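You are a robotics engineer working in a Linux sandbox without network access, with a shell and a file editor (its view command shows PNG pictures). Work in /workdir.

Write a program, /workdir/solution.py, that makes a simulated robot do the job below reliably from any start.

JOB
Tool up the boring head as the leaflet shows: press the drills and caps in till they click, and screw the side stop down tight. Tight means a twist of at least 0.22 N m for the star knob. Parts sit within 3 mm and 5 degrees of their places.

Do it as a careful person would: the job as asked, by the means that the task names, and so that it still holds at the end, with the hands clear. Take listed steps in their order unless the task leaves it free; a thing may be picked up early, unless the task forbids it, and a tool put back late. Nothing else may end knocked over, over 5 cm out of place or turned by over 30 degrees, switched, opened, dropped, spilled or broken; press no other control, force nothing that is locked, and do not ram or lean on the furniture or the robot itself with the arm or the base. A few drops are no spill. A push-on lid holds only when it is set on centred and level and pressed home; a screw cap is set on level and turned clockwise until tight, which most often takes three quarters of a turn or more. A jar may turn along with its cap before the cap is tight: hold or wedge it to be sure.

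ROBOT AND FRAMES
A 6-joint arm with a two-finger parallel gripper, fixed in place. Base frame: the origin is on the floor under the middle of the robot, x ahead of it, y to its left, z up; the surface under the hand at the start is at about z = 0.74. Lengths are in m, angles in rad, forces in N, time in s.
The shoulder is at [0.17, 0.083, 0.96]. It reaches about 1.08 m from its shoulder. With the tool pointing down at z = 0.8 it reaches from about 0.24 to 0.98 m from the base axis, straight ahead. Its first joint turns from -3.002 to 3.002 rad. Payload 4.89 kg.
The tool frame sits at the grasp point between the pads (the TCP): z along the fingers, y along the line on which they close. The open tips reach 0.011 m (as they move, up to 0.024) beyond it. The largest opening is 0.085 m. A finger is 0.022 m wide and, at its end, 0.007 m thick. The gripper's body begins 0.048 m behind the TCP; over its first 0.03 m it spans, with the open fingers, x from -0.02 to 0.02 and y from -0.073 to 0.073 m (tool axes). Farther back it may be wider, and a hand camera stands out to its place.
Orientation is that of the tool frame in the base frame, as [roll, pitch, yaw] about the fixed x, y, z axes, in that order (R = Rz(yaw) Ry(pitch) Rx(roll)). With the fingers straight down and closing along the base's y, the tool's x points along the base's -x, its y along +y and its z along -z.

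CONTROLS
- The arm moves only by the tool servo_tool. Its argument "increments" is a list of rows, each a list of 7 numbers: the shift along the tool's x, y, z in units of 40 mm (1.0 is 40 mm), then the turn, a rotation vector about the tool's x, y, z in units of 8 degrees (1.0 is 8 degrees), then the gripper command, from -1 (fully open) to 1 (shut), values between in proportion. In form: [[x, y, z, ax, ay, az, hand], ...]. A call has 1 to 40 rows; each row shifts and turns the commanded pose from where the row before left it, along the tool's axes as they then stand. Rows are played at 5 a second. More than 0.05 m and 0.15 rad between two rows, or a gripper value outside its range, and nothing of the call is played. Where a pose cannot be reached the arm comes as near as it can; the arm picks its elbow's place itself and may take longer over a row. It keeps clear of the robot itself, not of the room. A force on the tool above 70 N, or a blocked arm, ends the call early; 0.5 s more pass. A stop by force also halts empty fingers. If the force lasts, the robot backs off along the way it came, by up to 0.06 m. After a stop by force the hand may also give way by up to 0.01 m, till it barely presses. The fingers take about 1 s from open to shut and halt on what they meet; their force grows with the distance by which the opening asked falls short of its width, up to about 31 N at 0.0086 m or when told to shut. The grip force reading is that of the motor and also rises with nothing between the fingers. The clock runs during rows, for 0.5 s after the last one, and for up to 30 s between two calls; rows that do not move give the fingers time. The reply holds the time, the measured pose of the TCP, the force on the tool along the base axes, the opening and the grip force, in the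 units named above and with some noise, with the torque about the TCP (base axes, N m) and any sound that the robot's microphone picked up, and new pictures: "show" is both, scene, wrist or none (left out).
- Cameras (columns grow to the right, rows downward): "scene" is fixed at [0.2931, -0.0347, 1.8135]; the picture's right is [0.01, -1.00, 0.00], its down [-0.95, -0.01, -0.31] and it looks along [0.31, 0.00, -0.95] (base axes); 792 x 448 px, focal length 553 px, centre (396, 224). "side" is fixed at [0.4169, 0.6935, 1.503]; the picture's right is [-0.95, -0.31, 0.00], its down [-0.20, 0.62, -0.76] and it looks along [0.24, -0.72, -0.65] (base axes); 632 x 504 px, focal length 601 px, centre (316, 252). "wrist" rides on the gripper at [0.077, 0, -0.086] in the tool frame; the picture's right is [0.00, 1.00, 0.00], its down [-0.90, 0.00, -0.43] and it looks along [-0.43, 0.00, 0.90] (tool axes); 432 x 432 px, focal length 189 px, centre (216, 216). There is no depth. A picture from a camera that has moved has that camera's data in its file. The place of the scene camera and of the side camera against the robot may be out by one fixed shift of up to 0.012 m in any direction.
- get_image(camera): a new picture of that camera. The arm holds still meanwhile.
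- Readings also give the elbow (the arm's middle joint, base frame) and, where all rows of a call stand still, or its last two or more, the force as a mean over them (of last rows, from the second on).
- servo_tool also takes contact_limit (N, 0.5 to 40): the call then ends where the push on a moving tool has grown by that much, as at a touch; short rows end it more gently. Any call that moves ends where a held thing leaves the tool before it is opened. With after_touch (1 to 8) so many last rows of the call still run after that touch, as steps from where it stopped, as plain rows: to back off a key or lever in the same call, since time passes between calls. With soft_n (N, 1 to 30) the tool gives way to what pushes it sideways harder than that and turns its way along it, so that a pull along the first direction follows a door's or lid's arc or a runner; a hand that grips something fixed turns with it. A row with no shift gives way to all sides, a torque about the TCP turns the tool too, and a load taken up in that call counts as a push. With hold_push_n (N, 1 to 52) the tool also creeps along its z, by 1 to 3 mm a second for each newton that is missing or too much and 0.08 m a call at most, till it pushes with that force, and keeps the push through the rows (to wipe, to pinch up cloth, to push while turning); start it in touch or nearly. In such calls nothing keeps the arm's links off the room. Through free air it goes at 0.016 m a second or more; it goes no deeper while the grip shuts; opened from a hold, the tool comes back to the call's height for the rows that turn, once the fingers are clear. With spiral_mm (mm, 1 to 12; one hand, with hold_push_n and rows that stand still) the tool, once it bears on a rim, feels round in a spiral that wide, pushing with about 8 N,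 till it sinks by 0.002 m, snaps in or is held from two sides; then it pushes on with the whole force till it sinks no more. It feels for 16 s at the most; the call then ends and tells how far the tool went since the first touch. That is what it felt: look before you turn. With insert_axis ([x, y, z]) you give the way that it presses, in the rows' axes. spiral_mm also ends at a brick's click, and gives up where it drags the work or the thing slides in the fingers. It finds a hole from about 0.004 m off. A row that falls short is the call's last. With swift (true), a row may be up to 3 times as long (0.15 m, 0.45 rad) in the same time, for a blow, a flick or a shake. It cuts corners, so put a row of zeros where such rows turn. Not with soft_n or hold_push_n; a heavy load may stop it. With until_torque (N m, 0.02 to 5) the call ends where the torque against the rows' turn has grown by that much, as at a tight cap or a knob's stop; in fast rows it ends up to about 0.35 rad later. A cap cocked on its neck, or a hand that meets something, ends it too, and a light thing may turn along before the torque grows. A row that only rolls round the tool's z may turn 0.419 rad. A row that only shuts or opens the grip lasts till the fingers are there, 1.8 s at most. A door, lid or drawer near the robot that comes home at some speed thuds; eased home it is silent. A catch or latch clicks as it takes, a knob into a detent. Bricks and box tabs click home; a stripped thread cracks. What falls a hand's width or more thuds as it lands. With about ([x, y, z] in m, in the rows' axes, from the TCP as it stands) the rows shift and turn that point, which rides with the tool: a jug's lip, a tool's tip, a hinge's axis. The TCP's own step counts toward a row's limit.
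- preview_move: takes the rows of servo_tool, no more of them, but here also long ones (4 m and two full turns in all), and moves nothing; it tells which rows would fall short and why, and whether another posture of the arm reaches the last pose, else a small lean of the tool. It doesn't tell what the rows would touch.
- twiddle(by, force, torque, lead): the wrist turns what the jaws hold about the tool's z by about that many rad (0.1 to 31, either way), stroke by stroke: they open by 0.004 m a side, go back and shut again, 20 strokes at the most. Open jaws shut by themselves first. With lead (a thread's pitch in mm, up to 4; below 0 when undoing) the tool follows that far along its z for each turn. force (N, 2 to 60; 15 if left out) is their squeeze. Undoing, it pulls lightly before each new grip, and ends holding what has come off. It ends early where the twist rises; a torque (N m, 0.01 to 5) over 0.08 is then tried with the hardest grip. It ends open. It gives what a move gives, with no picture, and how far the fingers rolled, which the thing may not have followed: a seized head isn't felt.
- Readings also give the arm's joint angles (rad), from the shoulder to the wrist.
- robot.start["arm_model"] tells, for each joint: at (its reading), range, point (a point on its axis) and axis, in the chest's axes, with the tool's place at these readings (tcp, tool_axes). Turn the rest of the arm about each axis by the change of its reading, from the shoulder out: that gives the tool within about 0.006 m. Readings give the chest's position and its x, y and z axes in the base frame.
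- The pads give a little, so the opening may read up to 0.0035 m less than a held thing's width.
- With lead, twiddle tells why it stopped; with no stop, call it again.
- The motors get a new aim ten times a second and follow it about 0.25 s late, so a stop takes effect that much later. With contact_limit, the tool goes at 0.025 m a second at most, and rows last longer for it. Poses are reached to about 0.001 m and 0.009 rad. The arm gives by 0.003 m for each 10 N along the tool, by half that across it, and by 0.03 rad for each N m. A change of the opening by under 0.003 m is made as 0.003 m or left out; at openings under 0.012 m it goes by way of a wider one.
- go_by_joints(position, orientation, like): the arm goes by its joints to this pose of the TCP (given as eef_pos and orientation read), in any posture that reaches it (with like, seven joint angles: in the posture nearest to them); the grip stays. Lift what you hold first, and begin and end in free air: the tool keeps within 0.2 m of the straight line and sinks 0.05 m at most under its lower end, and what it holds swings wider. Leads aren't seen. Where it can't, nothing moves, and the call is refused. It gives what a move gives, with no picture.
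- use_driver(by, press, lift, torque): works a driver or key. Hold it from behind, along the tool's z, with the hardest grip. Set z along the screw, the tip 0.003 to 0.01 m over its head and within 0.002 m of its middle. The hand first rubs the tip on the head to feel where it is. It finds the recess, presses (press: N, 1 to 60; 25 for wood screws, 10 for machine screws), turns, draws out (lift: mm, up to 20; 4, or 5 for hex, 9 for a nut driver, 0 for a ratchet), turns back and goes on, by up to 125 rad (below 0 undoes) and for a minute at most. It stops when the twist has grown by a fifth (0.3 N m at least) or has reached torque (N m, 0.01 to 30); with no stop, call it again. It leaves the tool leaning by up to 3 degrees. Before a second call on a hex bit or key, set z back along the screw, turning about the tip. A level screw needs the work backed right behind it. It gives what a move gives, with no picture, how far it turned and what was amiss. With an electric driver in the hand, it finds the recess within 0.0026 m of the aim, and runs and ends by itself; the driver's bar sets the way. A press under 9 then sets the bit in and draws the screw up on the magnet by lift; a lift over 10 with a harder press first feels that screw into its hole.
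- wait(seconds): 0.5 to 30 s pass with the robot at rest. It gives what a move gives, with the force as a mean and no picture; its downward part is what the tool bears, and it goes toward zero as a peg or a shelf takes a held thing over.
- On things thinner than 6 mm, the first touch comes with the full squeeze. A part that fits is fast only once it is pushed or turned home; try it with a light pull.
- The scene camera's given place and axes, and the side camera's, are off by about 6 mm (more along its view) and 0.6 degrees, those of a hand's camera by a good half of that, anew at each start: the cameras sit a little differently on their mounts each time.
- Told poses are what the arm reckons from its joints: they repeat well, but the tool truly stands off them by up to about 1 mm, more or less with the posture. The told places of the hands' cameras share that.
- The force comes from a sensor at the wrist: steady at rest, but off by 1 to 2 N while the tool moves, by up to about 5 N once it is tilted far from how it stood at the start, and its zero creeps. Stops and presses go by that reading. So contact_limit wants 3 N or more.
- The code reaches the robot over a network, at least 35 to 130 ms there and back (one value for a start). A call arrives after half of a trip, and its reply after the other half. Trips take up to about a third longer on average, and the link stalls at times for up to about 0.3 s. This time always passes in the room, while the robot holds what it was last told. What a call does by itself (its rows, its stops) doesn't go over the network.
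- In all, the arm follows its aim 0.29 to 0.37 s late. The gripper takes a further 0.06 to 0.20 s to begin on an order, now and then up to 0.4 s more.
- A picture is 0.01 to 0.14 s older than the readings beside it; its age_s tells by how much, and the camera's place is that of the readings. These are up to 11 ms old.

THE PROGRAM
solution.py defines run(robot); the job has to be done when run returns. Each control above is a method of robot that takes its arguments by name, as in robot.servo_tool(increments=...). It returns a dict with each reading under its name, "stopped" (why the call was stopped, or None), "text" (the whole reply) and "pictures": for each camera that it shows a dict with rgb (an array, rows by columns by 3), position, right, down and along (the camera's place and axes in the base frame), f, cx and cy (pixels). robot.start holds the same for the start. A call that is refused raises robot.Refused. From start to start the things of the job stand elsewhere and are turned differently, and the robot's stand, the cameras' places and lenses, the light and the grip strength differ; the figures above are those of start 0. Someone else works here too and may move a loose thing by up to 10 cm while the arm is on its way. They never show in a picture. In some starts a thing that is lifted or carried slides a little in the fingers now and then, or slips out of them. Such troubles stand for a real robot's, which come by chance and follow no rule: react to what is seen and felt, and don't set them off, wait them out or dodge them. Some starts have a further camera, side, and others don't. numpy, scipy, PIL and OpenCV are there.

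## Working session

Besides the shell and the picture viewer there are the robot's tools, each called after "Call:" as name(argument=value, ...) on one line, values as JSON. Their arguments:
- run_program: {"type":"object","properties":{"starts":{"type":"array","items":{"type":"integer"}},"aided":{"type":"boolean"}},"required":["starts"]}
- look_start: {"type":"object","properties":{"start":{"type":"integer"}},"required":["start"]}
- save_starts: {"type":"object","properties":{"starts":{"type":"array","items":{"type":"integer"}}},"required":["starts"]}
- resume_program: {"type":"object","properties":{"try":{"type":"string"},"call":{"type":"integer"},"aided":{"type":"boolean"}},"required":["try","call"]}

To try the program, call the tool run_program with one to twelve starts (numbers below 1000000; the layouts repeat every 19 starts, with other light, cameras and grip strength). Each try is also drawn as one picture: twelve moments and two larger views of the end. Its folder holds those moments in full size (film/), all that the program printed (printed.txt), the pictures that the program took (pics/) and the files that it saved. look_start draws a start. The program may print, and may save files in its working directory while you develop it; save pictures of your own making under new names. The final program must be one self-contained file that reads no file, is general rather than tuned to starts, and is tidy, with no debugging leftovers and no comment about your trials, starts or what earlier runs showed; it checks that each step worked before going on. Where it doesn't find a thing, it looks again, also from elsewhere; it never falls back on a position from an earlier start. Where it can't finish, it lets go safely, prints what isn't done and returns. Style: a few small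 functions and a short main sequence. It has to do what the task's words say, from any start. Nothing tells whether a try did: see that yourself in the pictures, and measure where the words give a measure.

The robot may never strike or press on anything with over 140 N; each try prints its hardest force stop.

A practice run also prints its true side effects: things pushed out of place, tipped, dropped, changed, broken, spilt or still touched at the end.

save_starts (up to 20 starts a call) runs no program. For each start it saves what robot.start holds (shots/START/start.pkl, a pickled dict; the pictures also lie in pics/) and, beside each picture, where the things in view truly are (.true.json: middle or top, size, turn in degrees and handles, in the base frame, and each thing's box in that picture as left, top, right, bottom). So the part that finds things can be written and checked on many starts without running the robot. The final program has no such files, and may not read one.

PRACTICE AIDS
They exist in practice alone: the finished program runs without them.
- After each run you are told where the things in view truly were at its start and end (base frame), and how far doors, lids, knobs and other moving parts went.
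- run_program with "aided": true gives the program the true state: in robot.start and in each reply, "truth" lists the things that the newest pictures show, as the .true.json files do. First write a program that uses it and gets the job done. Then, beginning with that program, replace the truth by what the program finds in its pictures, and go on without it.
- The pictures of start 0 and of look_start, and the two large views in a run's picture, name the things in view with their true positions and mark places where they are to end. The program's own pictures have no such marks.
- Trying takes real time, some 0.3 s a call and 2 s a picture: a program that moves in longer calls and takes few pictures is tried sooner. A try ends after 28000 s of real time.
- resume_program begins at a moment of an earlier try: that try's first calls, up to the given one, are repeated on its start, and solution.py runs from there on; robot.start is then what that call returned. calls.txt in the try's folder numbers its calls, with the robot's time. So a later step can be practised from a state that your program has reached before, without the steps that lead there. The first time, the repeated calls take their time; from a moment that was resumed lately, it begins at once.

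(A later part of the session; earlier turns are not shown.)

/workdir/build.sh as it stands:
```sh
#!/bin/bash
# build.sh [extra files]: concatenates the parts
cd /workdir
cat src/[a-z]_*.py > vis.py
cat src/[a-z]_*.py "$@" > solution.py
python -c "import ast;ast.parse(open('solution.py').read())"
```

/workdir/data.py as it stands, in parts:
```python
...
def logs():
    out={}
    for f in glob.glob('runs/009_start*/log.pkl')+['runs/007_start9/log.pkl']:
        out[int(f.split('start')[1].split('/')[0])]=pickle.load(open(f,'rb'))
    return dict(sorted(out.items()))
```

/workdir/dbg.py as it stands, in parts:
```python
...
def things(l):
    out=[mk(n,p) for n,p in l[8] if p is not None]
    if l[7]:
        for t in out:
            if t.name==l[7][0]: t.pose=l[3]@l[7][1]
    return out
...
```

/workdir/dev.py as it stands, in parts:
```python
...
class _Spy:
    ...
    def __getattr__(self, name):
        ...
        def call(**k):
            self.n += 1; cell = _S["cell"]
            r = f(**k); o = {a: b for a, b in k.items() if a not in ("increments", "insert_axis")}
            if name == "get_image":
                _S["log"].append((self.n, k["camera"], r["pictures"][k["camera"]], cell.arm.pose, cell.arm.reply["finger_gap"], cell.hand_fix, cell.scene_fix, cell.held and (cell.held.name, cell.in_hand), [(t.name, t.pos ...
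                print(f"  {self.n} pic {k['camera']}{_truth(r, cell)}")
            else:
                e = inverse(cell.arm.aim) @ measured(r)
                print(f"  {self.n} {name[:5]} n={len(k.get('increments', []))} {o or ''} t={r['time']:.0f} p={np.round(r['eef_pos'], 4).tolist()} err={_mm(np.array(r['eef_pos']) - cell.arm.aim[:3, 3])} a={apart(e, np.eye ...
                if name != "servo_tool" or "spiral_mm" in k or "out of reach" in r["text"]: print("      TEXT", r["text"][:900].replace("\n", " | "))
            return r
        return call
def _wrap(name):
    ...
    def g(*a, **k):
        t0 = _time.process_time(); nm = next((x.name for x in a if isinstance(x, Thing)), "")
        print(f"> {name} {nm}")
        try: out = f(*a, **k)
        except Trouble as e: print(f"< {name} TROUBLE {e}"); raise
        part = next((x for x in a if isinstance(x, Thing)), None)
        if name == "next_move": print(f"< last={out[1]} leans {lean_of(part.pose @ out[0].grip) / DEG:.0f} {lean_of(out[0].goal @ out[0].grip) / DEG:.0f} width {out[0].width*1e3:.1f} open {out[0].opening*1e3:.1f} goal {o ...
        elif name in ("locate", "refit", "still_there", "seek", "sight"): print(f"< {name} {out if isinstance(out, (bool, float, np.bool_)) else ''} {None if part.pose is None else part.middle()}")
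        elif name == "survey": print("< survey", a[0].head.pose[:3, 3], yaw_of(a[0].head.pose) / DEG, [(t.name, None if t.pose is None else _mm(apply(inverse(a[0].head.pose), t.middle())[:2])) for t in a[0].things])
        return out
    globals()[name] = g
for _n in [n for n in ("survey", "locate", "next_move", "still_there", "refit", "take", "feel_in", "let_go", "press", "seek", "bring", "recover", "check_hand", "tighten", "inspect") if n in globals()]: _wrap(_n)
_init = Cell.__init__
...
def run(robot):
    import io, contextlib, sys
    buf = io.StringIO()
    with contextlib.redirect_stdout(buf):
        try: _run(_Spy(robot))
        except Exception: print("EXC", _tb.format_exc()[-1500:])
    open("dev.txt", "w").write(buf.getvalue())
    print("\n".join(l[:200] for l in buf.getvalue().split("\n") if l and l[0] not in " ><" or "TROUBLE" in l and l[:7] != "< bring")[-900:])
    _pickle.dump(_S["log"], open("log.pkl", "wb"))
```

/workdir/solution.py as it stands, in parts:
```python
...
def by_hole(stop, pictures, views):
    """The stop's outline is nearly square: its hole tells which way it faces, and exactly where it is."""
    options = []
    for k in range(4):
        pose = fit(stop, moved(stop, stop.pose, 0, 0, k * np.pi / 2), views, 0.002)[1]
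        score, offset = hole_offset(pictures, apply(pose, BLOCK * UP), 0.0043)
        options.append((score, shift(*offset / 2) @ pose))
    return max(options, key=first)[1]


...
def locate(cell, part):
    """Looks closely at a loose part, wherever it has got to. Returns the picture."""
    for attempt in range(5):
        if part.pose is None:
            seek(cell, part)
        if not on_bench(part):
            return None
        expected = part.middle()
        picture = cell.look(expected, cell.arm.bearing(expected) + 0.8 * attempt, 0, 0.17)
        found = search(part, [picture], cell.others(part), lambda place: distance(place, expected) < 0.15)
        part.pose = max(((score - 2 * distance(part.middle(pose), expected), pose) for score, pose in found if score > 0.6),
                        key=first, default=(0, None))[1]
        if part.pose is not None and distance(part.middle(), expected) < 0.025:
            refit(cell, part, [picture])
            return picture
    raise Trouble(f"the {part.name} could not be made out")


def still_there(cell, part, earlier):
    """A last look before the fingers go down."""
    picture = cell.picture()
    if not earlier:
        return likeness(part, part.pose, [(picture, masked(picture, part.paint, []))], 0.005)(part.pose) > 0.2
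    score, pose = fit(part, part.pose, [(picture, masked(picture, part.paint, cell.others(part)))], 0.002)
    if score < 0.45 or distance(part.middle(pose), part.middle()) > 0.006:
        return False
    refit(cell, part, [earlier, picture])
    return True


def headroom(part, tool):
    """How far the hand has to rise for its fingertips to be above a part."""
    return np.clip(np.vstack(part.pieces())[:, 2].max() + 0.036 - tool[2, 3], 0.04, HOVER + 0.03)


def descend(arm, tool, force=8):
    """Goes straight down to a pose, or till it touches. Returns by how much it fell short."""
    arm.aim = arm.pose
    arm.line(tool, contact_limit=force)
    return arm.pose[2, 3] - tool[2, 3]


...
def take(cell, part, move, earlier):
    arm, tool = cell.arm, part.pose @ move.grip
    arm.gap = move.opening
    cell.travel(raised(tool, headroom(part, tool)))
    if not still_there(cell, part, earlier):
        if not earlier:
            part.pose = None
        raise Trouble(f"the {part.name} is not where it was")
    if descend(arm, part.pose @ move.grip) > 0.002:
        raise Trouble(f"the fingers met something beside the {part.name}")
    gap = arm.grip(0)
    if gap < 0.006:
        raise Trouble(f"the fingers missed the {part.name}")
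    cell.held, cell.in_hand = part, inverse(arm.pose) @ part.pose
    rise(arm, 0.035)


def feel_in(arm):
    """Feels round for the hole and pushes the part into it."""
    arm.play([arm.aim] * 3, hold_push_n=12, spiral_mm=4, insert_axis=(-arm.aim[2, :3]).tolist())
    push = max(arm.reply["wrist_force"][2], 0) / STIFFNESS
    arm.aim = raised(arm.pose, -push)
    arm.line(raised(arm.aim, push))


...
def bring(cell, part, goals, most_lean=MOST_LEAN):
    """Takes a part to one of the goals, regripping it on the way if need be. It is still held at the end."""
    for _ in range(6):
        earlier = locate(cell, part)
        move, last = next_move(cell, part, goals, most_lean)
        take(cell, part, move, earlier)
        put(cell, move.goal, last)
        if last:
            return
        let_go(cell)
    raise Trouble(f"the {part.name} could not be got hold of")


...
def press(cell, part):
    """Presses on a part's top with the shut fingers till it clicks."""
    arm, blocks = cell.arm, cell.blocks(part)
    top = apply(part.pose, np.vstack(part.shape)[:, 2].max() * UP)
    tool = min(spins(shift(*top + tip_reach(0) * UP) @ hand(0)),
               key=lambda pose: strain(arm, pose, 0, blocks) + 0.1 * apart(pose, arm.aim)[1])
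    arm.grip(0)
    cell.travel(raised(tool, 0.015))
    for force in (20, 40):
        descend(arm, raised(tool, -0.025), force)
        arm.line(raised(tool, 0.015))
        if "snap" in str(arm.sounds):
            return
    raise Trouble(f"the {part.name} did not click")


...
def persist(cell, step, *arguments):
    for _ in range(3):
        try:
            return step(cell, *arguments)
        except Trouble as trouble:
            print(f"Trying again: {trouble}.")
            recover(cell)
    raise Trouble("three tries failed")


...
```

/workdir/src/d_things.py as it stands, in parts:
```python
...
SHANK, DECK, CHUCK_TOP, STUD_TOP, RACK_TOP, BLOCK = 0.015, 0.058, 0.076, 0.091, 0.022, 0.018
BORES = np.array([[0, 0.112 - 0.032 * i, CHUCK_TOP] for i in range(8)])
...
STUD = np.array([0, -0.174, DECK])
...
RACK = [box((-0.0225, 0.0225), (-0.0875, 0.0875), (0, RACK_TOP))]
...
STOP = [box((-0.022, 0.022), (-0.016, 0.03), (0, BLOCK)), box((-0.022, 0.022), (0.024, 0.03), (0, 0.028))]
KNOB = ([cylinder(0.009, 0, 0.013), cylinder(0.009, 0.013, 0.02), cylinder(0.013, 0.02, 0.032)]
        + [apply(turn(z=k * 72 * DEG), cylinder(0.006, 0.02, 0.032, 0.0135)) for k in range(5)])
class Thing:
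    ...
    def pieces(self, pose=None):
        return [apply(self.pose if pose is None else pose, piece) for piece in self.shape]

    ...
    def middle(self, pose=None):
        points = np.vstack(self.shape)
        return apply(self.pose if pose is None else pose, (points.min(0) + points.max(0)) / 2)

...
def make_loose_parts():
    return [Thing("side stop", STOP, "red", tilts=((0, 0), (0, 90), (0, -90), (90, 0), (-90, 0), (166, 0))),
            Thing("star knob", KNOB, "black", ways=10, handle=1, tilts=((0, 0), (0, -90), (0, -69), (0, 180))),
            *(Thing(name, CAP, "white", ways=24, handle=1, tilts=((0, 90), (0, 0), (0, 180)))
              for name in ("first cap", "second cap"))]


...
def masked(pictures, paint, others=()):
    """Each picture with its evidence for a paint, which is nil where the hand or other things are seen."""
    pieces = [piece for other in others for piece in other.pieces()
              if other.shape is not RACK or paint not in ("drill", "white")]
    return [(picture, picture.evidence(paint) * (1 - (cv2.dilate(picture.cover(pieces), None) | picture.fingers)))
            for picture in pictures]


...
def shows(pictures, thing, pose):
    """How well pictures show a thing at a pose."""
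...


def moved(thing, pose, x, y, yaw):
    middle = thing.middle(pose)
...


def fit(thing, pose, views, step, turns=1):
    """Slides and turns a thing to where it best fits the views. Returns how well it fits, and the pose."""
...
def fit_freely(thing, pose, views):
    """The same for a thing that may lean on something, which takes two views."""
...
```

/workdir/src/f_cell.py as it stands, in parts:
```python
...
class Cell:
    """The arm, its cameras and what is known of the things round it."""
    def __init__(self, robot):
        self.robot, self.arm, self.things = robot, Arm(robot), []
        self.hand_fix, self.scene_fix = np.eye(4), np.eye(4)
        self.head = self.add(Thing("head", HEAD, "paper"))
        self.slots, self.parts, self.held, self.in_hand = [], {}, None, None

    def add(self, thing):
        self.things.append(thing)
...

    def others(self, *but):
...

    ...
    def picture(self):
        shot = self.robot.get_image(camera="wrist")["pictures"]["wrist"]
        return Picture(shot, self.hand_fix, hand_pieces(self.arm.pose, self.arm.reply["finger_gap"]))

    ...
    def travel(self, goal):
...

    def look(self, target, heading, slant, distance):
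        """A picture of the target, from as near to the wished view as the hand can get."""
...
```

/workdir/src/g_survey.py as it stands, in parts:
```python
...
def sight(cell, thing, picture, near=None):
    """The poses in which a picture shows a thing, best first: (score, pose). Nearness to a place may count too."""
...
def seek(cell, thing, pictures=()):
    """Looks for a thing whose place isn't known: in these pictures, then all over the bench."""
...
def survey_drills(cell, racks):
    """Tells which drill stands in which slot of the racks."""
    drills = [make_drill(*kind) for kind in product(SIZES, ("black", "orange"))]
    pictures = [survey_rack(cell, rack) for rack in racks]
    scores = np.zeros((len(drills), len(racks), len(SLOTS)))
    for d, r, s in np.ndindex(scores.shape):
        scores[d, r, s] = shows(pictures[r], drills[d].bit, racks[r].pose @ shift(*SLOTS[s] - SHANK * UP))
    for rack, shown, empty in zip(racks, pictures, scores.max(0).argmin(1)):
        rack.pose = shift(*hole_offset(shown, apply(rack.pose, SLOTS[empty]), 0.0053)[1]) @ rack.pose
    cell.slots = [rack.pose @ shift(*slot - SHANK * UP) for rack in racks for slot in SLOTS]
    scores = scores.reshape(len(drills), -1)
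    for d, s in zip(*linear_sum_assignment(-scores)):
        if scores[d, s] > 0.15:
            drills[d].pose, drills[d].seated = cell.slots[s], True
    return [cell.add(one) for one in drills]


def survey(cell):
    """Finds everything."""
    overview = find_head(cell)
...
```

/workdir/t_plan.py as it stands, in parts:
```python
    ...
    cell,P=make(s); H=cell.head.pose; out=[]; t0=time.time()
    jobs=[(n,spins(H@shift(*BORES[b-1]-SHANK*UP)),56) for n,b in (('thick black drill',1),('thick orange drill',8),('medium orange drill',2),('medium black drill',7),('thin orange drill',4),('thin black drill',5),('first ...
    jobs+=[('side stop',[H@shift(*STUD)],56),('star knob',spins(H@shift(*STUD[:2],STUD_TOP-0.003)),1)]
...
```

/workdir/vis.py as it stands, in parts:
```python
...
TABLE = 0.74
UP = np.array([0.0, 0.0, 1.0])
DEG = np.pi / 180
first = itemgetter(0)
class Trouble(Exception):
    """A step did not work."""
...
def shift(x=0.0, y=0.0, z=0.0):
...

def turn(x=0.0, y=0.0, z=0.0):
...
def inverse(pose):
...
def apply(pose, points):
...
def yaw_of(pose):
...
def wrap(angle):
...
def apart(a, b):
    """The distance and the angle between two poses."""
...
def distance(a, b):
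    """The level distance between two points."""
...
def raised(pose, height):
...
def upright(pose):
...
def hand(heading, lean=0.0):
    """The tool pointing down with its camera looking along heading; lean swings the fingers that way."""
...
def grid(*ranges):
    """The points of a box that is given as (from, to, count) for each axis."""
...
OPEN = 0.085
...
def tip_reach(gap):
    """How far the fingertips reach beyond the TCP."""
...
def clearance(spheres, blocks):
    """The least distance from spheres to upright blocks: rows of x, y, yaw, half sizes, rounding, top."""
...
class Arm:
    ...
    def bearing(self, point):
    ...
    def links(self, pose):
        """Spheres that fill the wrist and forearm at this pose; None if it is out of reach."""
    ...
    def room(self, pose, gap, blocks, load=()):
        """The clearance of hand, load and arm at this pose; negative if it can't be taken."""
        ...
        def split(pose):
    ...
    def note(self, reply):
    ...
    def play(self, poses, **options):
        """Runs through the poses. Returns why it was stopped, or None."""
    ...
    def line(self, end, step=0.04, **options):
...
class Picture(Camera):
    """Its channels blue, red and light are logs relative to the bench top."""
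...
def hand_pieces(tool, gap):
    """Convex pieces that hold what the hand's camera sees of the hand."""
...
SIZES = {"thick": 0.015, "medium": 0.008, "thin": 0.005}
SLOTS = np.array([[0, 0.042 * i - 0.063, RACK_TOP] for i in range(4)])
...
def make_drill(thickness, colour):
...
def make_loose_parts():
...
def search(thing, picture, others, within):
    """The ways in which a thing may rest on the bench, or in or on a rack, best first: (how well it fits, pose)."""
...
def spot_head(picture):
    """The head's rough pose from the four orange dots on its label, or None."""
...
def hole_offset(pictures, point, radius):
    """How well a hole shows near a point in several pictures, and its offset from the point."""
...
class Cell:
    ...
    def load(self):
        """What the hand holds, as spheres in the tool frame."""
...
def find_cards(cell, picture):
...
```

```bash
cd /workdir && cat > src/h_plan.py <<'EOF'


# ---------------------------------------------------------------- choosing grasps

Move = namedtuple("Move", "grip width opening goal")
LEANS = np.array([0, 12, -12, 24, -24, 35, -35, 45, -45, 53, -53]) * DEG
RELEASE, MOST_LEAN = 0.008, 56 * DEG


def spins(pose, count=24):
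    return [shift(*pose[:3, 3]) @ turn(z=2 * np.pi * k / count) @ shift(*-pose[:3, 3]) @ pose for k in range(count)]


def lean_of(tool):
    return np.arccos(np.clip(-tool[..., 2, 2], -1, 1))


def strain(arm, tool, gap, blocks):
    """The cost of working at a pose: it grows with lack of room, and is infinite if it can't be done."""
    if arm.links(raised(tool, 0.07)) is None or arm.room(tool, gap, blocks) < 0.001:
        return np.inf
    lack = 1 - min(arm.room(raised(tool, 0.006), gap, blocks) / 0.008, 1)
    return 4 * lack ** 2 + 0.05 * abs(wrap(yaw_of(tool) + np.pi - arm.bearing(tool[:3, 3])))


def grasps(part, pose):
    """The grips on a part that rests at this pose, cheapest first: (cost, tool pose, width, whether it is square)."""
    handle, points = part.pieces(pose)[part.handle], part.points(pose)
    low, on_end = handle[:, 2].min() + 0.003, abs(pose[2, 2]) > 0.9
    yaw, ways = (yaw_of(pose), part.ways) if on_end else (np.arctan2(pose[1, 2], pose[0, 2]), 24)
    found = []
    for way in range(ways):
        frame = turn(z=yaw + np.pi / 2 + 2 * np.pi * way / ways)
        ahead, across, height = (points @ frame[:3, :3]).T
        span = handle @ frame[:3, 0]
        between = (np.abs(ahead - span.mean()) < max(np.ptp(span) / 2 + 0.001, 0.016)) & (height > low)
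        ahead, across = ahead[between], across[between]
        touches = [(ahead[side].min() + ahead[side].max()) / 2
                   for side in (across < across.min() + 0.0006, across > across.max() - 0.0006)]
        square, width = on_end or way % 12 == 6, np.ptp(across)
        if np.ptp(touches) > 0.016 or width > OPEN - 0.005:
            continue
        for lean, off in product(LEANS, (0, 0.0035, -0.0035, 0.007, -0.007) if square and not on_end else (0,)):
            level = low + 0.01 * np.cos(lean) + 0.011 * abs(np.sin(lean))
            tool = (frame @ shift(np.mean(touches) + off, across.min() + width / 2, level) @ hand(0, lean)
                    @ shift(z=0.01 - tip_reach(width)))
            cost = abs(lean) + lean ** 2 + 40 * abs(off) + 5 * width + (0 if square else 0.5)
            found.append((cost, tool, width, square))
    return sorted(found, key=first)


def plan(cell, part, pose, goals, most_lean=MOST_LEAN, enough=0.1):
    """The cheapest move that takes a part from this pose to one of the goals, or None."""
    blocks, own = cell.blocks(part), Thing(part.name, part.shape, None, pose).blocks()
    goals, best, move = np.reshape(goals, (-1, 4, 4)), np.inf, None
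    level = np.abs(goals[:, 2, 2] - pose[2, 2]) < 0.2
    for cost, tool, width, square in grasps(part, pose):
        grip = inverse(pose) @ tool
        leans = lean_of(goals @ grip)
        chosen = (leans < most_lean) & (cost + leans < best) & (level | square)
        if not chosen.any():
            continue
        openings = [(more, min(width + slack, OPEN)) for slack, more in ((0.016, 0), (0.009, 0.3))]
        extra, opening = min((more + strain(cell.arm, tool, gap, np.vstack([blocks, own])), gap)
                             for more, gap in openings)
        for lean, goal in zip(leans[chosen], goals[chosen]):
            total = cost + extra + lean + lean ** 2
            if total < best - enough:
                total += strain(cell.arm, goal @ grip, min(width + RELEASE, OPEN), blocks)
                if total < best:
                    best, move = total, Move(grip, width, opening, goal)
    return move


def open_spots(cell, part):
    """Places on the bench in front of the head, the most open first."""
    blocks = cell.blocks(part)[1:]
    spots = apply(cell.head.pose, grid((-0.17, -0.13, 2), (-0.21, 0.21, 7), (0, 0, 1)))
    return sorted(spots, key=lambda spot: abs(spot[0] - 0.65) / 10 - min(clearance([[*spot, 0]], blocks), 0.12))


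def stages(cell, part):
    """Where a part may be put down on its way, group by group: (resting pose, poses to let go at)."""
    if part.ways == 24:
        taken = np.array([other.middle() for other in cell.others(part) if other.shape is not RACK])
        yield [(slot, spins(raised(slot, 0.001))) for slot in cell.slots
               if min(distance(place, slot[:3, 3]) for place in taken) > 0.02]
    for rest in part.rests[:2]:
        poses = [pose for spot in open_spots(cell, part)[:2] for pose in spins(shift(*spot), 8)]
        yield [(pose @ rest, [pose @ rest]) for pose in poses]


def next_move(cell, part, goals, most_lean):
    """The first move of the shortest chain of moves that brings a part to a goal, and whether it is the last."""
    move = plan(cell, part, part.pose, goals, most_lean)
    if move:
        return move, True
    for group in stages(cell, part):
        staged = [pose for rest, poses in group if plan(cell, part, rest, goals, most_lean, 99) for pose in poses]
        if staged:
            goals, most_lean = staged, MOST_LEAN
            move = plan(cell, part, part.pose, goals)
            if move:
                return move, False
    raise Trouble(f"there is no way to grip the {part.name}")
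EOF
cat > src/i_do.py <<'EOF'


# ---------------------------------------------------------------- looking closely at a part

def by_hole(stop, pictures, views):
    """The stop's outline is nearly square: its hole tells which way it faces, and exactly where it is."""
    options = []
    for k in range(4):
        pose = fit(stop, moved(stop, stop.pose, 0, 0, k * np.pi / 2), views, 0.002)[1]
        score, offset = hole_offset(pictures, apply(pose, BLOCK * UP), 0.0043)
        options.append((score, shift(*offset / 2) @ pose))
    return max(options, key=first)[1]


def settle(cell, part, pictures, poses):
    """Gives a part the pose, near one of these, that best fits several pictures. Returns how well it fits."""
    views = masked(pictures, part.paint, cell.others(part))
    score, pose = max((fit(part, pose, views, 0.002) for pose in poses), key=first)
    if score < 0.8:
        free_score, free_pose = fit_freely(part, pose, views)
        if free_score > score + 0.08:
            score, pose = free_score, free_pose
    part.pose = pose
    if part.shape is STOP and upright(pose):
        part.pose = by_hole(part, pictures, views)
    for slot in cell.slots:
        if upright(pose) and distance(slot[:3, 3], pose[:3, 3]) < 0.004:
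            part.pose, part.seated = slot, True
    return score


def update_neighbours(cell, part, picture):
    """Other loose parts nearby may have been moved too."""
    for other in cell.others(part):
        if other in cell.parts.values() and not other.seated and distance(other.middle(), part.middle()) < 0.18:
            found = sight(cell, other, picture, other.middle())
            other.pose = found[0][1] if found else other.pose


def locate(cell, part):
    """Looks at a loose part from two sides, wherever it has got to. Returns the pictures."""
    for attempt in range(5):
        if part.pose is None:
            seek(cell, part)
        expected, heading = part.middle(), cell.arm.bearing(part.middle()) + 0.8 * attempt
        steep = cell.look(expected, heading, 0, 0.17)
        found = sight(cell, part, steep, expected)
        part.pose = found[0][1] if found else None
        if found and distance(part.middle(), expected) < 0.025:
            update_neighbours(cell, part, steep)
            pictures = [steep, cell.look(part.middle(), heading + 1, 0.6, 0.17)]
            if settle(cell, part, pictures, [pose for _, pose in found[:4]]) > 0.6:
                return pictures
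    raise Trouble(f"the {part.name} could not be made out")


def still_there(cell, part, earlier):
    """A last look before the fingers go down."""
    picture = cell.picture()
    if part.seated:
        return shows([picture], part.bit or part, part.pose) > 0.1
    score, pose = fit(part, part.pose, masked([picture], part.paint, cell.others(part)), 0.002)
    if score < 0.7:
        return shows([picture], part, part.pose) > 0.05
    if distance(part.middle(pose), part.middle()) > 0.006:
        return False
    settle(cell, part, earlier + [picture], [part.pose])
    return True


# ---------------------------------------------------------------- taking parts and setting them down

STIFFNESS = 2500


def headroom(part, tool):
    """How far the hand has to rise for its fingertips to be above a part."""
    return np.clip(part.points()[:, 2].max() + 0.036 - tool[2, 3], 0.04, 0.08)


def descend(arm, tool, force=8):
    """Goes straight down to a pose, or till it touches. Returns by how much it fell short."""
    arm.aim = arm.pose
    arm.line(tool, contact_limit=force)
    return arm.pose[2, 3] - tool[2, 3]


def rise(arm, height):
    arm.line(raised(arm.aim, height))
    arm.aim = arm.pose


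def check_hold(cell, least, most):
    if not least < cell.arm.reply["finger_gap"] < most:
        raise Trouble(f"the {cell.held.name} is not properly in the fingers")


def take(cell, part, move, earlier):
    arm = cell.arm
    arm.gap = move.opening
    cell.travel(raised(part.pose @ move.grip, headroom(part, part.pose @ move.grip)))
    there, part.seated = still_there(cell, part, earlier), False
    if not there:
        raise Trouble(f"the {part.name} is not where it was")
    if descend(arm, part.pose @ move.grip) > 0.002:
        raise Trouble(f"the fingers met something beside the {part.name}")
    cell.width = arm.grip(0)
    cell.held, cell.in_hand, cell.goal = part, inverse(arm.pose) @ part.pose, part.pose
    check_hold(cell, move.width - 0.01, move.width + 0.004)
    rise(arm, 0.03)
    check_hold(cell, cell.width - 0.0025, cell.width + 0.0025)


def feel_in(arm):
    """Feels round for the hole and pushes the part into it."""
    arm.play([arm.aim] * 3, hold_push_n=12, spiral_mm=4, insert_axis=(-arm.aim[2, :3]).tolist())
    push = max(arm.reply["wrist_force"][2], 0) / STIFFNESS
    arm.aim = raised(arm.pose, -push)
    arm.line(raised(arm.aim, push))


def put(cell, goal, into):
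    """Carries the held part to a pose and lowers it till it rests there; into: a hole has to be found."""
    arm, tool = cell.arm, goal @ inverse(cell.in_hand)
    cell.goal = goal
    cell.travel(raised(tool, 0.05 if cell.held.shape is STOP and into else 0.03))
    check_hold(cell, cell.width - 0.0025, cell.width + 0.0025)
    if descend(arm, raised(tool, -0.002)) > 0.007 and into:
        feel_in(arm)
        if arm.pose[2, 3] - tool[2, 3] > 0.005:
            raise Trouble(f"the {cell.held.name} did not go in")
    check_hold(cell, cell.width - 0.0025, cell.width + 0.0025)


def let_go(cell, pose, seated):
    """Opens the fingers a little and notes where the part is left."""
    part, cell.held = cell.held, None
    part.pose, part.seated = pose, seated
    cell.arm.grip(cell.arm.reply["finger_gap"] + RELEASE)


def bring(cell, part, goals, most_lean=MOST_LEAN):
    """Takes a part to one of the goals, regripping it on the way if need be. The open fingers stay round it."""
    for _ in range(6):
        earlier = [] if part.seated else locate(cell, part)
        move, last = next_move(cell, part, goals, most_lean)
        slots = [slot for slot in cell.slots if apart(slot, move.goal)[0] < 0.004]
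        take(cell, part, move, earlier)
        put(cell, move.goal, last or bool(slots))
        let_go(cell, slots[0] if slots else move.goal, last or bool(slots))
        if last:
            return
        rise(cell.arm, headroom(part, cell.arm.pose))
    raise Trouble(f"the {part.name} could not be got hold of")


# ---------------------------------------------------------------- when something goes wrong

def set_down(cell):
    """Lowers the held part till it touches: where it came from if it is still over that, else on the open bench."""
    arm, part = cell.arm, cell.held
    if distance(part.middle(arm.pose @ cell.in_hand), part.middle()) > 0.005:
        rise(arm, 0.03)
        pose, blocks = arm.pose @ cell.in_hand, cell.blocks()
        pose = shift(*-part.middle(pose)[:2], 0.03 - part.points(pose)[:, 2].min()) @ pose
        tools = [place @ pose @ inverse(cell.in_hand)
                 for spot in open_spots(cell, part)[:3] for place in spins(shift(*spot), 12)]
        cell.travel(min(tools, key=lambda tool: strain(arm, tool, cell.width, blocks)))
    descend(arm, raised(arm.pose, -0.036), 5)
    let_go(cell, arm.pose @ cell.in_hand, False)
    rise(arm, 0.07)


def find_fallen(cell):
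    """Looks for the part that has left the fingers: below the hand, in the place it was bound for, or anywhere."""
    arm, part = cell.arm, cell.held
    below = part.middle(arm.pose @ cell.in_hand)
    part.pose = cell.held = None
    rise(arm, 0.06)
    arm.gap = OPEN
    picture = cell.look(np.r_[below[:2], TABLE + 0.14], arm.bearing(below), 0, 0.13)
    if distance(below, part.middle(cell.goal)) < 0.01 and not sight(cell, part, picture):
        part.pose, part.seated = cell.goal, upright(cell.goal)
    else:
        seek(cell, part, [picture])


def recover(cell):
    """Gets the hand empty and clear."""
    arm = cell.arm
    arm.aim = arm.pose
    if cell.held is None:
        rise(arm, 0.05)
    elif arm.grip(0) > 0.003:
        set_down(cell)
    else:
        find_fallen(cell)


def persist(cell, step, *arguments):
    for _ in range(6):
        try:
            return step(cell, *arguments)
        except Trouble as trouble:
            print(f"Trying again: {trouble}.")
            recover(cell)
    raise Trouble("six tries failed")


def withdraw(cell):
    """Lowers whatever is still held till it rests, lets go of it and lifts the hand clear."""
    arm = cell.arm
    if cell.held:
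        descend(arm, raised(arm.pose, TABLE + 0.02 - arm.pose[2, 3]), 5)
        let_go(cell, None, False)
    arm.aim = arm.pose
    rise(arm, max(TABLE + 0.26 - arm.pose[2, 3], 0))


# ---------------------------------------------------------------- the job

def press(cell, part, force):
    """Presses on a part's top with the shut fingers. Returns how far the top stands above its due height."""
    arm, blocks = cell.arm, cell.blocks(part)
    top = apply(part.pose, np.vstack(part.shape)[:, 2].max() * UP)
    tool = min(spins(shift(*top + tip_reach(0) * UP) @ hand(0)),
               key=lambda pose: strain(arm, pose, 0, blocks) + 0.1 * apart(pose, arm.aim)[1])
    arm.grip(0)
    cell.travel(raised(tool, 0.015))
    proud = descend(arm, raised(tool, -0.015), force) - 0.015
    arm.line(raised(tool, 0.015))
    return proud


def fit_pin(cell, part, chuck):
    """Sets a drill or cap into a chuck and presses it in till it clicks."""
    arm = cell.arm
    arm.sounds.clear()
    bring(cell, part, spins(cell.head.pose @ shift(*BORES[chuck - 1] - SHANK * UP)))
    rise(arm, headroom(part, arm.pose))
    for force in (20, 40, None):
        if "snap" in str(arm.sounds):
            return
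        if force is None:
            raise Trouble(f"the {part.name} did not click")
        press(cell, part, force)


def fit_stop(cell, stop):
    """Sets the side stop over the stud and its pin, with the fence towards the chucks."""
    bring(cell, stop, [cell.head.pose @ shift(*STUD)])
    rise(cell.arm, 0.05)
    if shows([cell.picture()], stop, stop.pose) < 0.4:
        stop.seated = False
        raise Trouble("the side stop is not on the stud")


def fit_knob(cell, knob):
    """Sets the star knob on the stud and screws it down till it is tight on the stop."""
    arm = cell.arm
    bring(cell, knob, spins(cell.head.pose @ shift(*STUD[:2], STUD_TOP - 0.0075)), most_lean=DEG)
    rise(arm, 0.004)
    tight = any("twist" in str(arm.note(cell.robot.twiddle(by=31, force=15, torque=0.3, lead=1.25))) for _ in range(4))
    arm.aim, arm.gap = arm.pose, arm.reply["finger_gap"]
    rise(arm, 0.04)
    knob.pose = raised(knob.pose, DECK + BLOCK - STUD_TOP + 0.0075)
    if not tight or abs(press(cell, knob, 4)) > 0.004:
        raise Trouble("the star knob is not tight on the stop")


LEAFLET = [("thick black drill", fit_pin, 1), ("thick orange drill", fit_pin, 8),
           ("medium orange drill", fit_pin, 2), ("medium black drill", fit_pin, 7),
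           ("thin orange drill", fit_pin, 4), ("thin black drill", fit_pin, 5),
           ("first cap", fit_pin, 3), ("second cap", fit_pin, 6), ("side stop", fit_stop), ("star knob", fit_knob)]


def run(robot):
    cell, to_do = Cell(robot), [name for name, *_ in LEAFLET]
    try:
        persist(cell, survey)
        for name, step, *where in LEAFLET:
            persist(cell, step, cell.parts[name], *where)
            to_do.remove(name)
        print("The head is tooled up.")
    except (Trouble, robot.Refused) as trouble:
        print(f"Stopped: {trouble}. Not fitted: {', '.join(to_do)}.")
    withdraw(cell)
EOF
python - <<'EOF'
p='/workdir/src/d_things.py'; s=open(p).read()
s=s.replace('tilts=((0, 0), (0, 90), (0, -90), (90, 0), (-90, 0), (166, 0))','tilts=((0, 0), (90, 0), (-90, 0), (0, 90), (0, -90), (166, 0))')
s=s.replace('''            Thing("star knob", KNOB, "black", ways=10, handle=1, tilts=((0, 0), (0, -90), (0, -69), (0, 180))),''','''            Thing("star knob", KNOB, "black", ways=10, handle=1, tilts=((0, 0), (90, 0), (0, -90), (0, -69), (0, 180))),''')
open(p,'w').write(s)
p='/workdir/src/f_cell.py'; s=open(p).read()
s=s.replace('''        self.slots, self.parts, self.held, self.in_hand = [], {}, None, None
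''','''        self.slots, self.parts = [], {}
        self.held = self.in_hand = self.width = self.goal = None
''')
open(p,'w').write(s)
p='/workdir/src/g_survey.py'; s=open(p).read()
s=s.replace('''            drills[d].pose, drills[d].seated = cell.slots[s], True
    return [cell.add(one) for one in drills]
''','''            drills[d].pose, drills[d].seated = cell.slots[s], True
    for one in [cell.add(one) for one in drills]:
        if not one.seated:
            seek(cell, one, chain(*pictures))
    return drills
''')
open(p,'w').write(s)
EOF
./build.sh && cat data.py | head -20
```

```text
import pickle,glob,numpy as np
np.set_printoptions(precision=4,suppress=True,linewidth=170)
def logs():
    out={}
    for f in glob.glob('runs/009_start*/log.pkl')+['runs/007_start9/log.pkl']:
        out[int(f.split('start')[1].split('/')[0])]=pickle.load(open(f,'rb'))
    return dict(sorted(out.items()))
```

```bash
cd /workdir && cat > t_plan.py <<'EOF'
from vis import *
import data, pickle, time, sys
CAL=pickle.load(open('cal.pkl','rb'))
class R: pass
def make(s,L):
    r=R(); r.start=pickle.load(open(f'shots/{s}/start.pkl','rb')); cell=Cell(r)
    log=L[s]; H,fix=CAL[s]; cell.head.pose=H
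    l=[l for l in log if l[0]=='park'][0]; p=Picture(l[1]); p.pose=H@inverse(spot_head(p))@p.pose
    find_cards(cell,p)
    for y in (0.287,-0.343):
        rk=cell.add(Thing('rack',RACK,'brown',H@shift(0.025,y))); cell.slots+=[rk.pose@shift(*sl-SHANK*UP) for sl in SLOTS]
    P={}
    for (t,c),sl in zip(product(SIZES,('black','orange')),[1,6,3,7,5,0]):
        d=cell.add(make_drill(t,c)); d.pose=cell.slots[sl]; P[d.name]=d
    for t in make_loose_parts():
        f=sight(cell,cell.add(t),p); P[t.name]=t
        if not f: continue
        t.pose=f[0][1]; tl=[round(np.degrees(np.arccos(q[2,2]))) for _,q in f[:1]]
        for l in log:
            if l[0] in ('side stop','star knob','blanking cap') and l[0][-3:]==t.name[-3:]:
                q=Picture(l[1],fix,hand_pieces(l[2],OPEN))
                F=search(t,q,cell.others(t),lambda x:np.linalg.norm((x-t.middle())[:2])<0.02)
                F=[f for f in F if abs(f[1][2,2]-t.rests[0][2,2])<0.1]
                if F and F[0][0]>0.75: t.pose=F[0][1]; break
    cell.parts=P
    return cell
def ln(T): return round(np.arccos(np.clip(-T[2,2],-1,1))/DEG*(1 if T[2,0]<=1e-6 else -1))
def goals_of(cell,n):
    H=cell.head.pose; job=next(j for j in LEAFLET if j[0]==n)
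    if n=='side stop': return [H@shift(*STUD)],MOST_LEAN
    if n=='star knob': return spins(H@shift(*STUD[:2],STUD_TOP-0.0075)),DEG
    return spins(H@shift(*BORES[job[2]-1]-SHANK*UP)),MOST_LEAN
def chain_of(cell,n):
    part=cell.parts[n]; o=''; goals,ml=goals_of(cell,n)
    try:
        for k in range(5):
            m,last=next_move(cell,part,goals,ml)
            a,b=part.pose@m.grip,m.goal@m.grip
            o+=f"[{ln(a)},{ln(b)} w{m.width*1e3:.0f} r{cell.arm.room(raised(a,.006),m.opening,cell.blocks(part))*1e3:.0f},{cell.arm.room(raised(b,.006),m.width+RELEASE,cell.blocks(part))*1e3:.0f}"
            cell.arm.gap=m.opening; ha=raised(a,headroom(part,a))
            if not cell.way(ha): o+=' NOWAY1'
            cell.arm.aim=raised(a,.03); cell.arm.gap=0; cell.held=part; cell.in_hand=inverse(m.grip); cell.width=m.width
            hb=raised(b,0.05 if part.shape is STOP and last else 0.03)
            w=cell.way(hb)
            o+=' NOWAY2]' if not w else f' z{max(q[2,3] for q in w)*1e3-740:.0f}]'
            cell.held=None
            part.pose=next((sl for sl in cell.slots if apart(sl,m.goal)[0]<0.004),m.goal)
            cell.arm.aim=raised(b,headroom(part,b))
            if last: break
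    except Trouble as e: o+='FAIL'
    return o
if __name__=='__main__':
  try: C=pickle.load(open('cells.pkl','rb'))
  except Exception:
    L=data.logs(); C={s:[(t.name,t.pose) for t in make(s,L).things] for s in L}; pickle.dump(C,open('cells.pkl','wb'))
def cell_from(s,things):
    import dbg
    r=R(); r.start=pickle.load(open(f'shots/{s}/start.pkl','rb')); cell=Cell(r); cell.head.pose=things[0][1]
    for n,p in things[1:]:
        t=cell.add(dbg.mk(n,p))
        if n=='rack': cell.slots+=[p@shift(*sl-SHANK*UP) for sl in SLOTS]
        elif any(n==j[0] for j in LEAFLET): cell.parts[n]=t
    return cell
if __name__=='__main__':
  for s in C:
    cell=cell_from(s,C[s]); t0=time.time()
    out=[(n[:2]+n.split()[1][0]+':'+chain_of(cell,n)) for n,*_ in LEAFLET]
    print(s,' '.join(out[:1]+[o for o in out[1:6] if 'NOWAY' in o or 'FAIL' in o]+out[6:]),round(time.time()-t0))
EOF
time python t_plan.py
```

```text
0 thb:[0,0 w19 r10,10 z133] fic:[0,0 w33 r7,10 z91][-35,55 w20 r10,8 z77][0,0 w20 r10,8 z133] sec:[45,-45 w20 r10,8 z198][0,0 w20 r10,8 z133] sis:[0,0 w44 r12,10 z133] stk:[0,0 w36 r24,21 z152] 13
1 thb:[0,0 w19 r10,10 z134] fic:[12,12 w33 r11,11 z88][-35,55 w20 r11,8 z90][0,0 w20 r10,8 z134] sec:[12,12 w26 r11,10 z198][-35,55 w20 r11,8 z90][0,0 w20 r10,8 z134] sis:[0,0 w44 r12,10 z133] stk:[0,0 w36 r24,21 z153] 17
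2 thb:[0,0 w19 r10,10 z134] fic:[45,-45 w20 r10,8 z79][0,0 w20 r10,8 z134] sec:[45,-45 w20 r10,8 z79][0,0 w20 r10,8 z134] sis:[0,0 w44 r12,10 z133] stk:[24,24 w36 r24,24 z101][0,0 w36 r25,21 z153] 3
3 thb:[12,12 w19 r10,10 z135] fic:[35,-55 w20 r9,8 z164][12,12 w20 r10,10 z135] sec:[45,-45 w20 r10,8 z79][12,12 w20 r10,9 z135] sis:[0,0 w44 r12,10 z133] stk:[24,24 w36 r24,23 z101][0,0 w36 r25,21 z153] 3
5 thb:[0,0 w19 r10,10 z134] fic:[-35,55 w20 r10,8 z89][0,0 w20 r10,8 z134] sec:[-35,55 w20 r9,8 z77][0,0 w20 r10,8 z134] sis:[12,12 w44 r7,10 z135] stk:[0,0 w36 r24,23 z153] 3
6 thb:[0,0 w19 r10,9 z134] fic:[0,0 w20 r10,10 z197][-35,55 w20 r11,8 z78][0,0 w20 r10,8 z134] sec:[0,0 w20 r10,10 z58][-35,55 w20 r11,8 z78][0,0 w20 r10,8 z134] sis:[0,0 w44 r12,10 z134] stk:[12,12 w36 r2,24 z71][0,0 w36 r25,21 z153] 21
8 thb:[0,0 w19 r10,10 z134] fic:[-45,45 w20 r10,8 z80][0,0 w20 r10,8 z134] sec:[45,-45 w20 r10,8 z233][0,0 w20 r10,8 z134] sis:[0,0 w44 r12,10 z134] stk:[0,0 w36 r3,21 z153] 5
9 thb:[12,12 w19 r9,10 z136] fic:[45,-45 w20 r10,8 z80][12,12 w20 r10,10 z136] sec:[45,-45 w20 r10,8 z80][12,12 w20 r10,9 z136] sis:[35,35 w44 r12,12 z92][0,0 w44 r14,10 z134] stk:[12,12 w36 r3,25 z72][0,0 w36 r26,14 z154] 4
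11 thb:[0,0 w19 r10,10 z134] fic:[12,12 w20 r10,11 z74][-35,55 w20 r11,8 z78][0,0 w20 r10,8 z134] sec:[0,0 w20 r6,11 z72][-35,55 w20 r11,8 z78][0,0 w20 r10,8 z134] sis:[0,0 w44 r12,10 z134] stk:[0,0 w36 r24,21 z153] 20
13 thb:[0,0 w19 r10,10 z134] fic:[0,0 w20 r10,11 z197][45,-45 w20 r11,8 z80][0,0 w20 r10,8 z134] sec:[0,0 w20 r10,11 z197][-35,55 w20 r11,8 z78][0,0 w20 r10,8 z134] sis:[0,0 w44 r12,10 z134] stk:[12,12 w36 r5,24 z72][0,0 w36 r26,21 z153] 20
15 thb:[0,0 w19 r10,10 z134] fic:[45,-45 w20 r10,8 z233][0,0 w20 r10,8 z134] sec:[45,-45 w20 r10,8 z93][0,0 w20 r10,8 z134] sis:[0,0 w44 r12,10 z134] stk:[0,0 w36 r8,23 z154] 5
16 thb:[12,12 w19 r9,10 z135] fic:[-12,-12 w20 r10,10 z199][-35,55 w20 r11,8 z77][0,0 w20 r10,8 z134] sec:[12,12 w20 r10,10 z199][-35,55 w20 r11,8 z77][0,0 w20 r10,8 z134] sis:[0,0 w44 r12,10 z133] stk:[0,0 w36 r24,21 z153] 17
17 thb:[12,12 w19 r9,10 z135] fic:[12,12 w33 r11,11 z198][-35,55 w20 r11,8 z77][0,0 w20 r10,8 z134] sec:[45,-45 w20 r10,8 z79][0,0 w20 r10,8 z134] sis:[0,0 w44 r12,10 z133] stk:[24,24 w36 r24,24 z116][0,0 w36 r25,14 z153] 10
real	7m16.735s
user	7m13.974s
sys	0m0.424s
```

```bash
cd /workdir && python - <<'EOF'
from t_plan import *
C=pickle.load(open('cells.pkl','rb'))
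for s in C:
    H=C[s][0][1]
    print(s,np.round(H[:2,3],2),round(yaw_of(H)/DEG),[(n[:4],np.round(apply(inverse(H),p[:3,3])[:2]*1e3).astype(int).tolist()) for n,p in C[s] if n in('first cap','second cap','side stop','star knob')])
EOF
```

```text
0 [ 0.72 -0.02] 0 [('side', [-180, 10]), ('star', [-151, -118]), ('firs', [29, 188]), ('seco', [-103, -36])]
1 [0.88 0.03] 0 [('side', [-143, 92]), ('star', [-82, -420]), ('firs', [102, 224]), ('seco', [88, -30])]
2 [0.87 0.03] 0 [('side', [-224, 13]), ('star', [114, -316]), ('firs', [-91, 285]), ('seco', [-43, -537])]
3 [0.88 0.13] 0 [('side', [-137, 193]), ('star', [137, -283]), ('firs', [130, -145]), ('seco', [-148, -27])]
5 [0.78 0.03] 0 [('side', [-97, -51]), ('star', [-147, -282]), ('firs', [-114, -355]), ('seco', [-92, 262])]
6 [0.82 0.03] 0 [('side', [-110, 107]), ('star', [-53, 14]), ('firs', [119, 47]), ('seco', [-150, -37])]
8 [0.77 0.08] 0 [('side', [-105, 199]), ('star', [68, -101]), ('firs', [-83, -225]), ('seco', [-58, 23])]
9 [ 0.92 -0.02] 0 [('side', [114, 322]), ('star', [-55, -18]), ('firs', [-110, 182]), ('seco', [-68, -148])]
11 [0.77 0.03] 0 [('side', [-204, -5]), ('star', [118, -273]), ('firs', [112, 400]), ('seco', [54, -220])]
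13 [0.78 0.13] 0 [('side', [-194, 326]), ('star', [-58, -110]), ('firs', [76, -84]), ('seco', [115, 12])]
15 [0.6  0.43] 45 [('side', [145, 389]), ('star', [-63, -39]), ('firs', [-75, -138]), ('seco', [146, 179])]
16 [0.87 0.08] 0 [('side', [-161, 226]), ('star', [-227, -211]), ('firs', [90, -82]), ('seco', [86, -6])]
17 [0.88 0.08] 0 [('side', [-140, 326]), ('star', [95, -430]), ('firs', [90, 182]), ('seco', [-106, -342])]
```

```bash
cd /workdir && python - <<'EOF'
s=open('dev.py').read()
s=s.replace('''elif name in ("locate", "refit", "still_there", "seek", "sight"): print(f"< {name} {out if isinstance(out, (bool, float, np.bool_)) else ''} {None if part.pose is None else part.middle()}")''',
'''elif name in ("locate", "settle", "still_there", "seek", "press"): print(f"< {name} {round(float(out), 4) if isinstance(out, (bool, float, np.bool_, np.floating)) else ''} {None if part.pose is None else (part.middle(), round(np.arccos(np.clip(part.pose[2, 2], -1, 1)) / DEG))}")''')
s=s.replace('''("survey", "locate", "next_move", "still_there", "refit", "take", "feel_in", "let_go", "press", "seek", "bring", "recover", "check_hand", "tighten", "inspect")''','''("survey", "locate", "next_move", "still_there", "settle", "take", "feel_in", "let_go", "press", "seek", "bring", "recover", "set_down", "find_fallen", "withdraw")''')
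s=s.replace('''or "TROUBLE" in l and l[:7] != "< bring")[-900:])''',''')[-900:])''')
s=s.replace('''print("      TEXT", r["text"][:900].replace("\\n", " | "))''','''print("      TEXT", " | ".join(r["text"].split("\\n")[12:])[:400])''')
open('dev.py','w').write(s)
EOF
./build.sh dev.py && tail -8 dev.py
```

```text
    import io, contextlib, sys
    buf = io.StringIO()
    with contextlib.redirect_stdout(buf):
        try: _run(_Spy(robot))
        except Exception: print("EXC", _tb.format_exc()[-1500:])
    open("dev.txt", "w").write(buf.getvalue())
    print("\n".join(l[:200] for l in buf.getvalue().split("\n") if l and l[0] not in " ><" )[-900:])
    _pickle.dump(_S["log"], open("log.pkl", "wb"))
```

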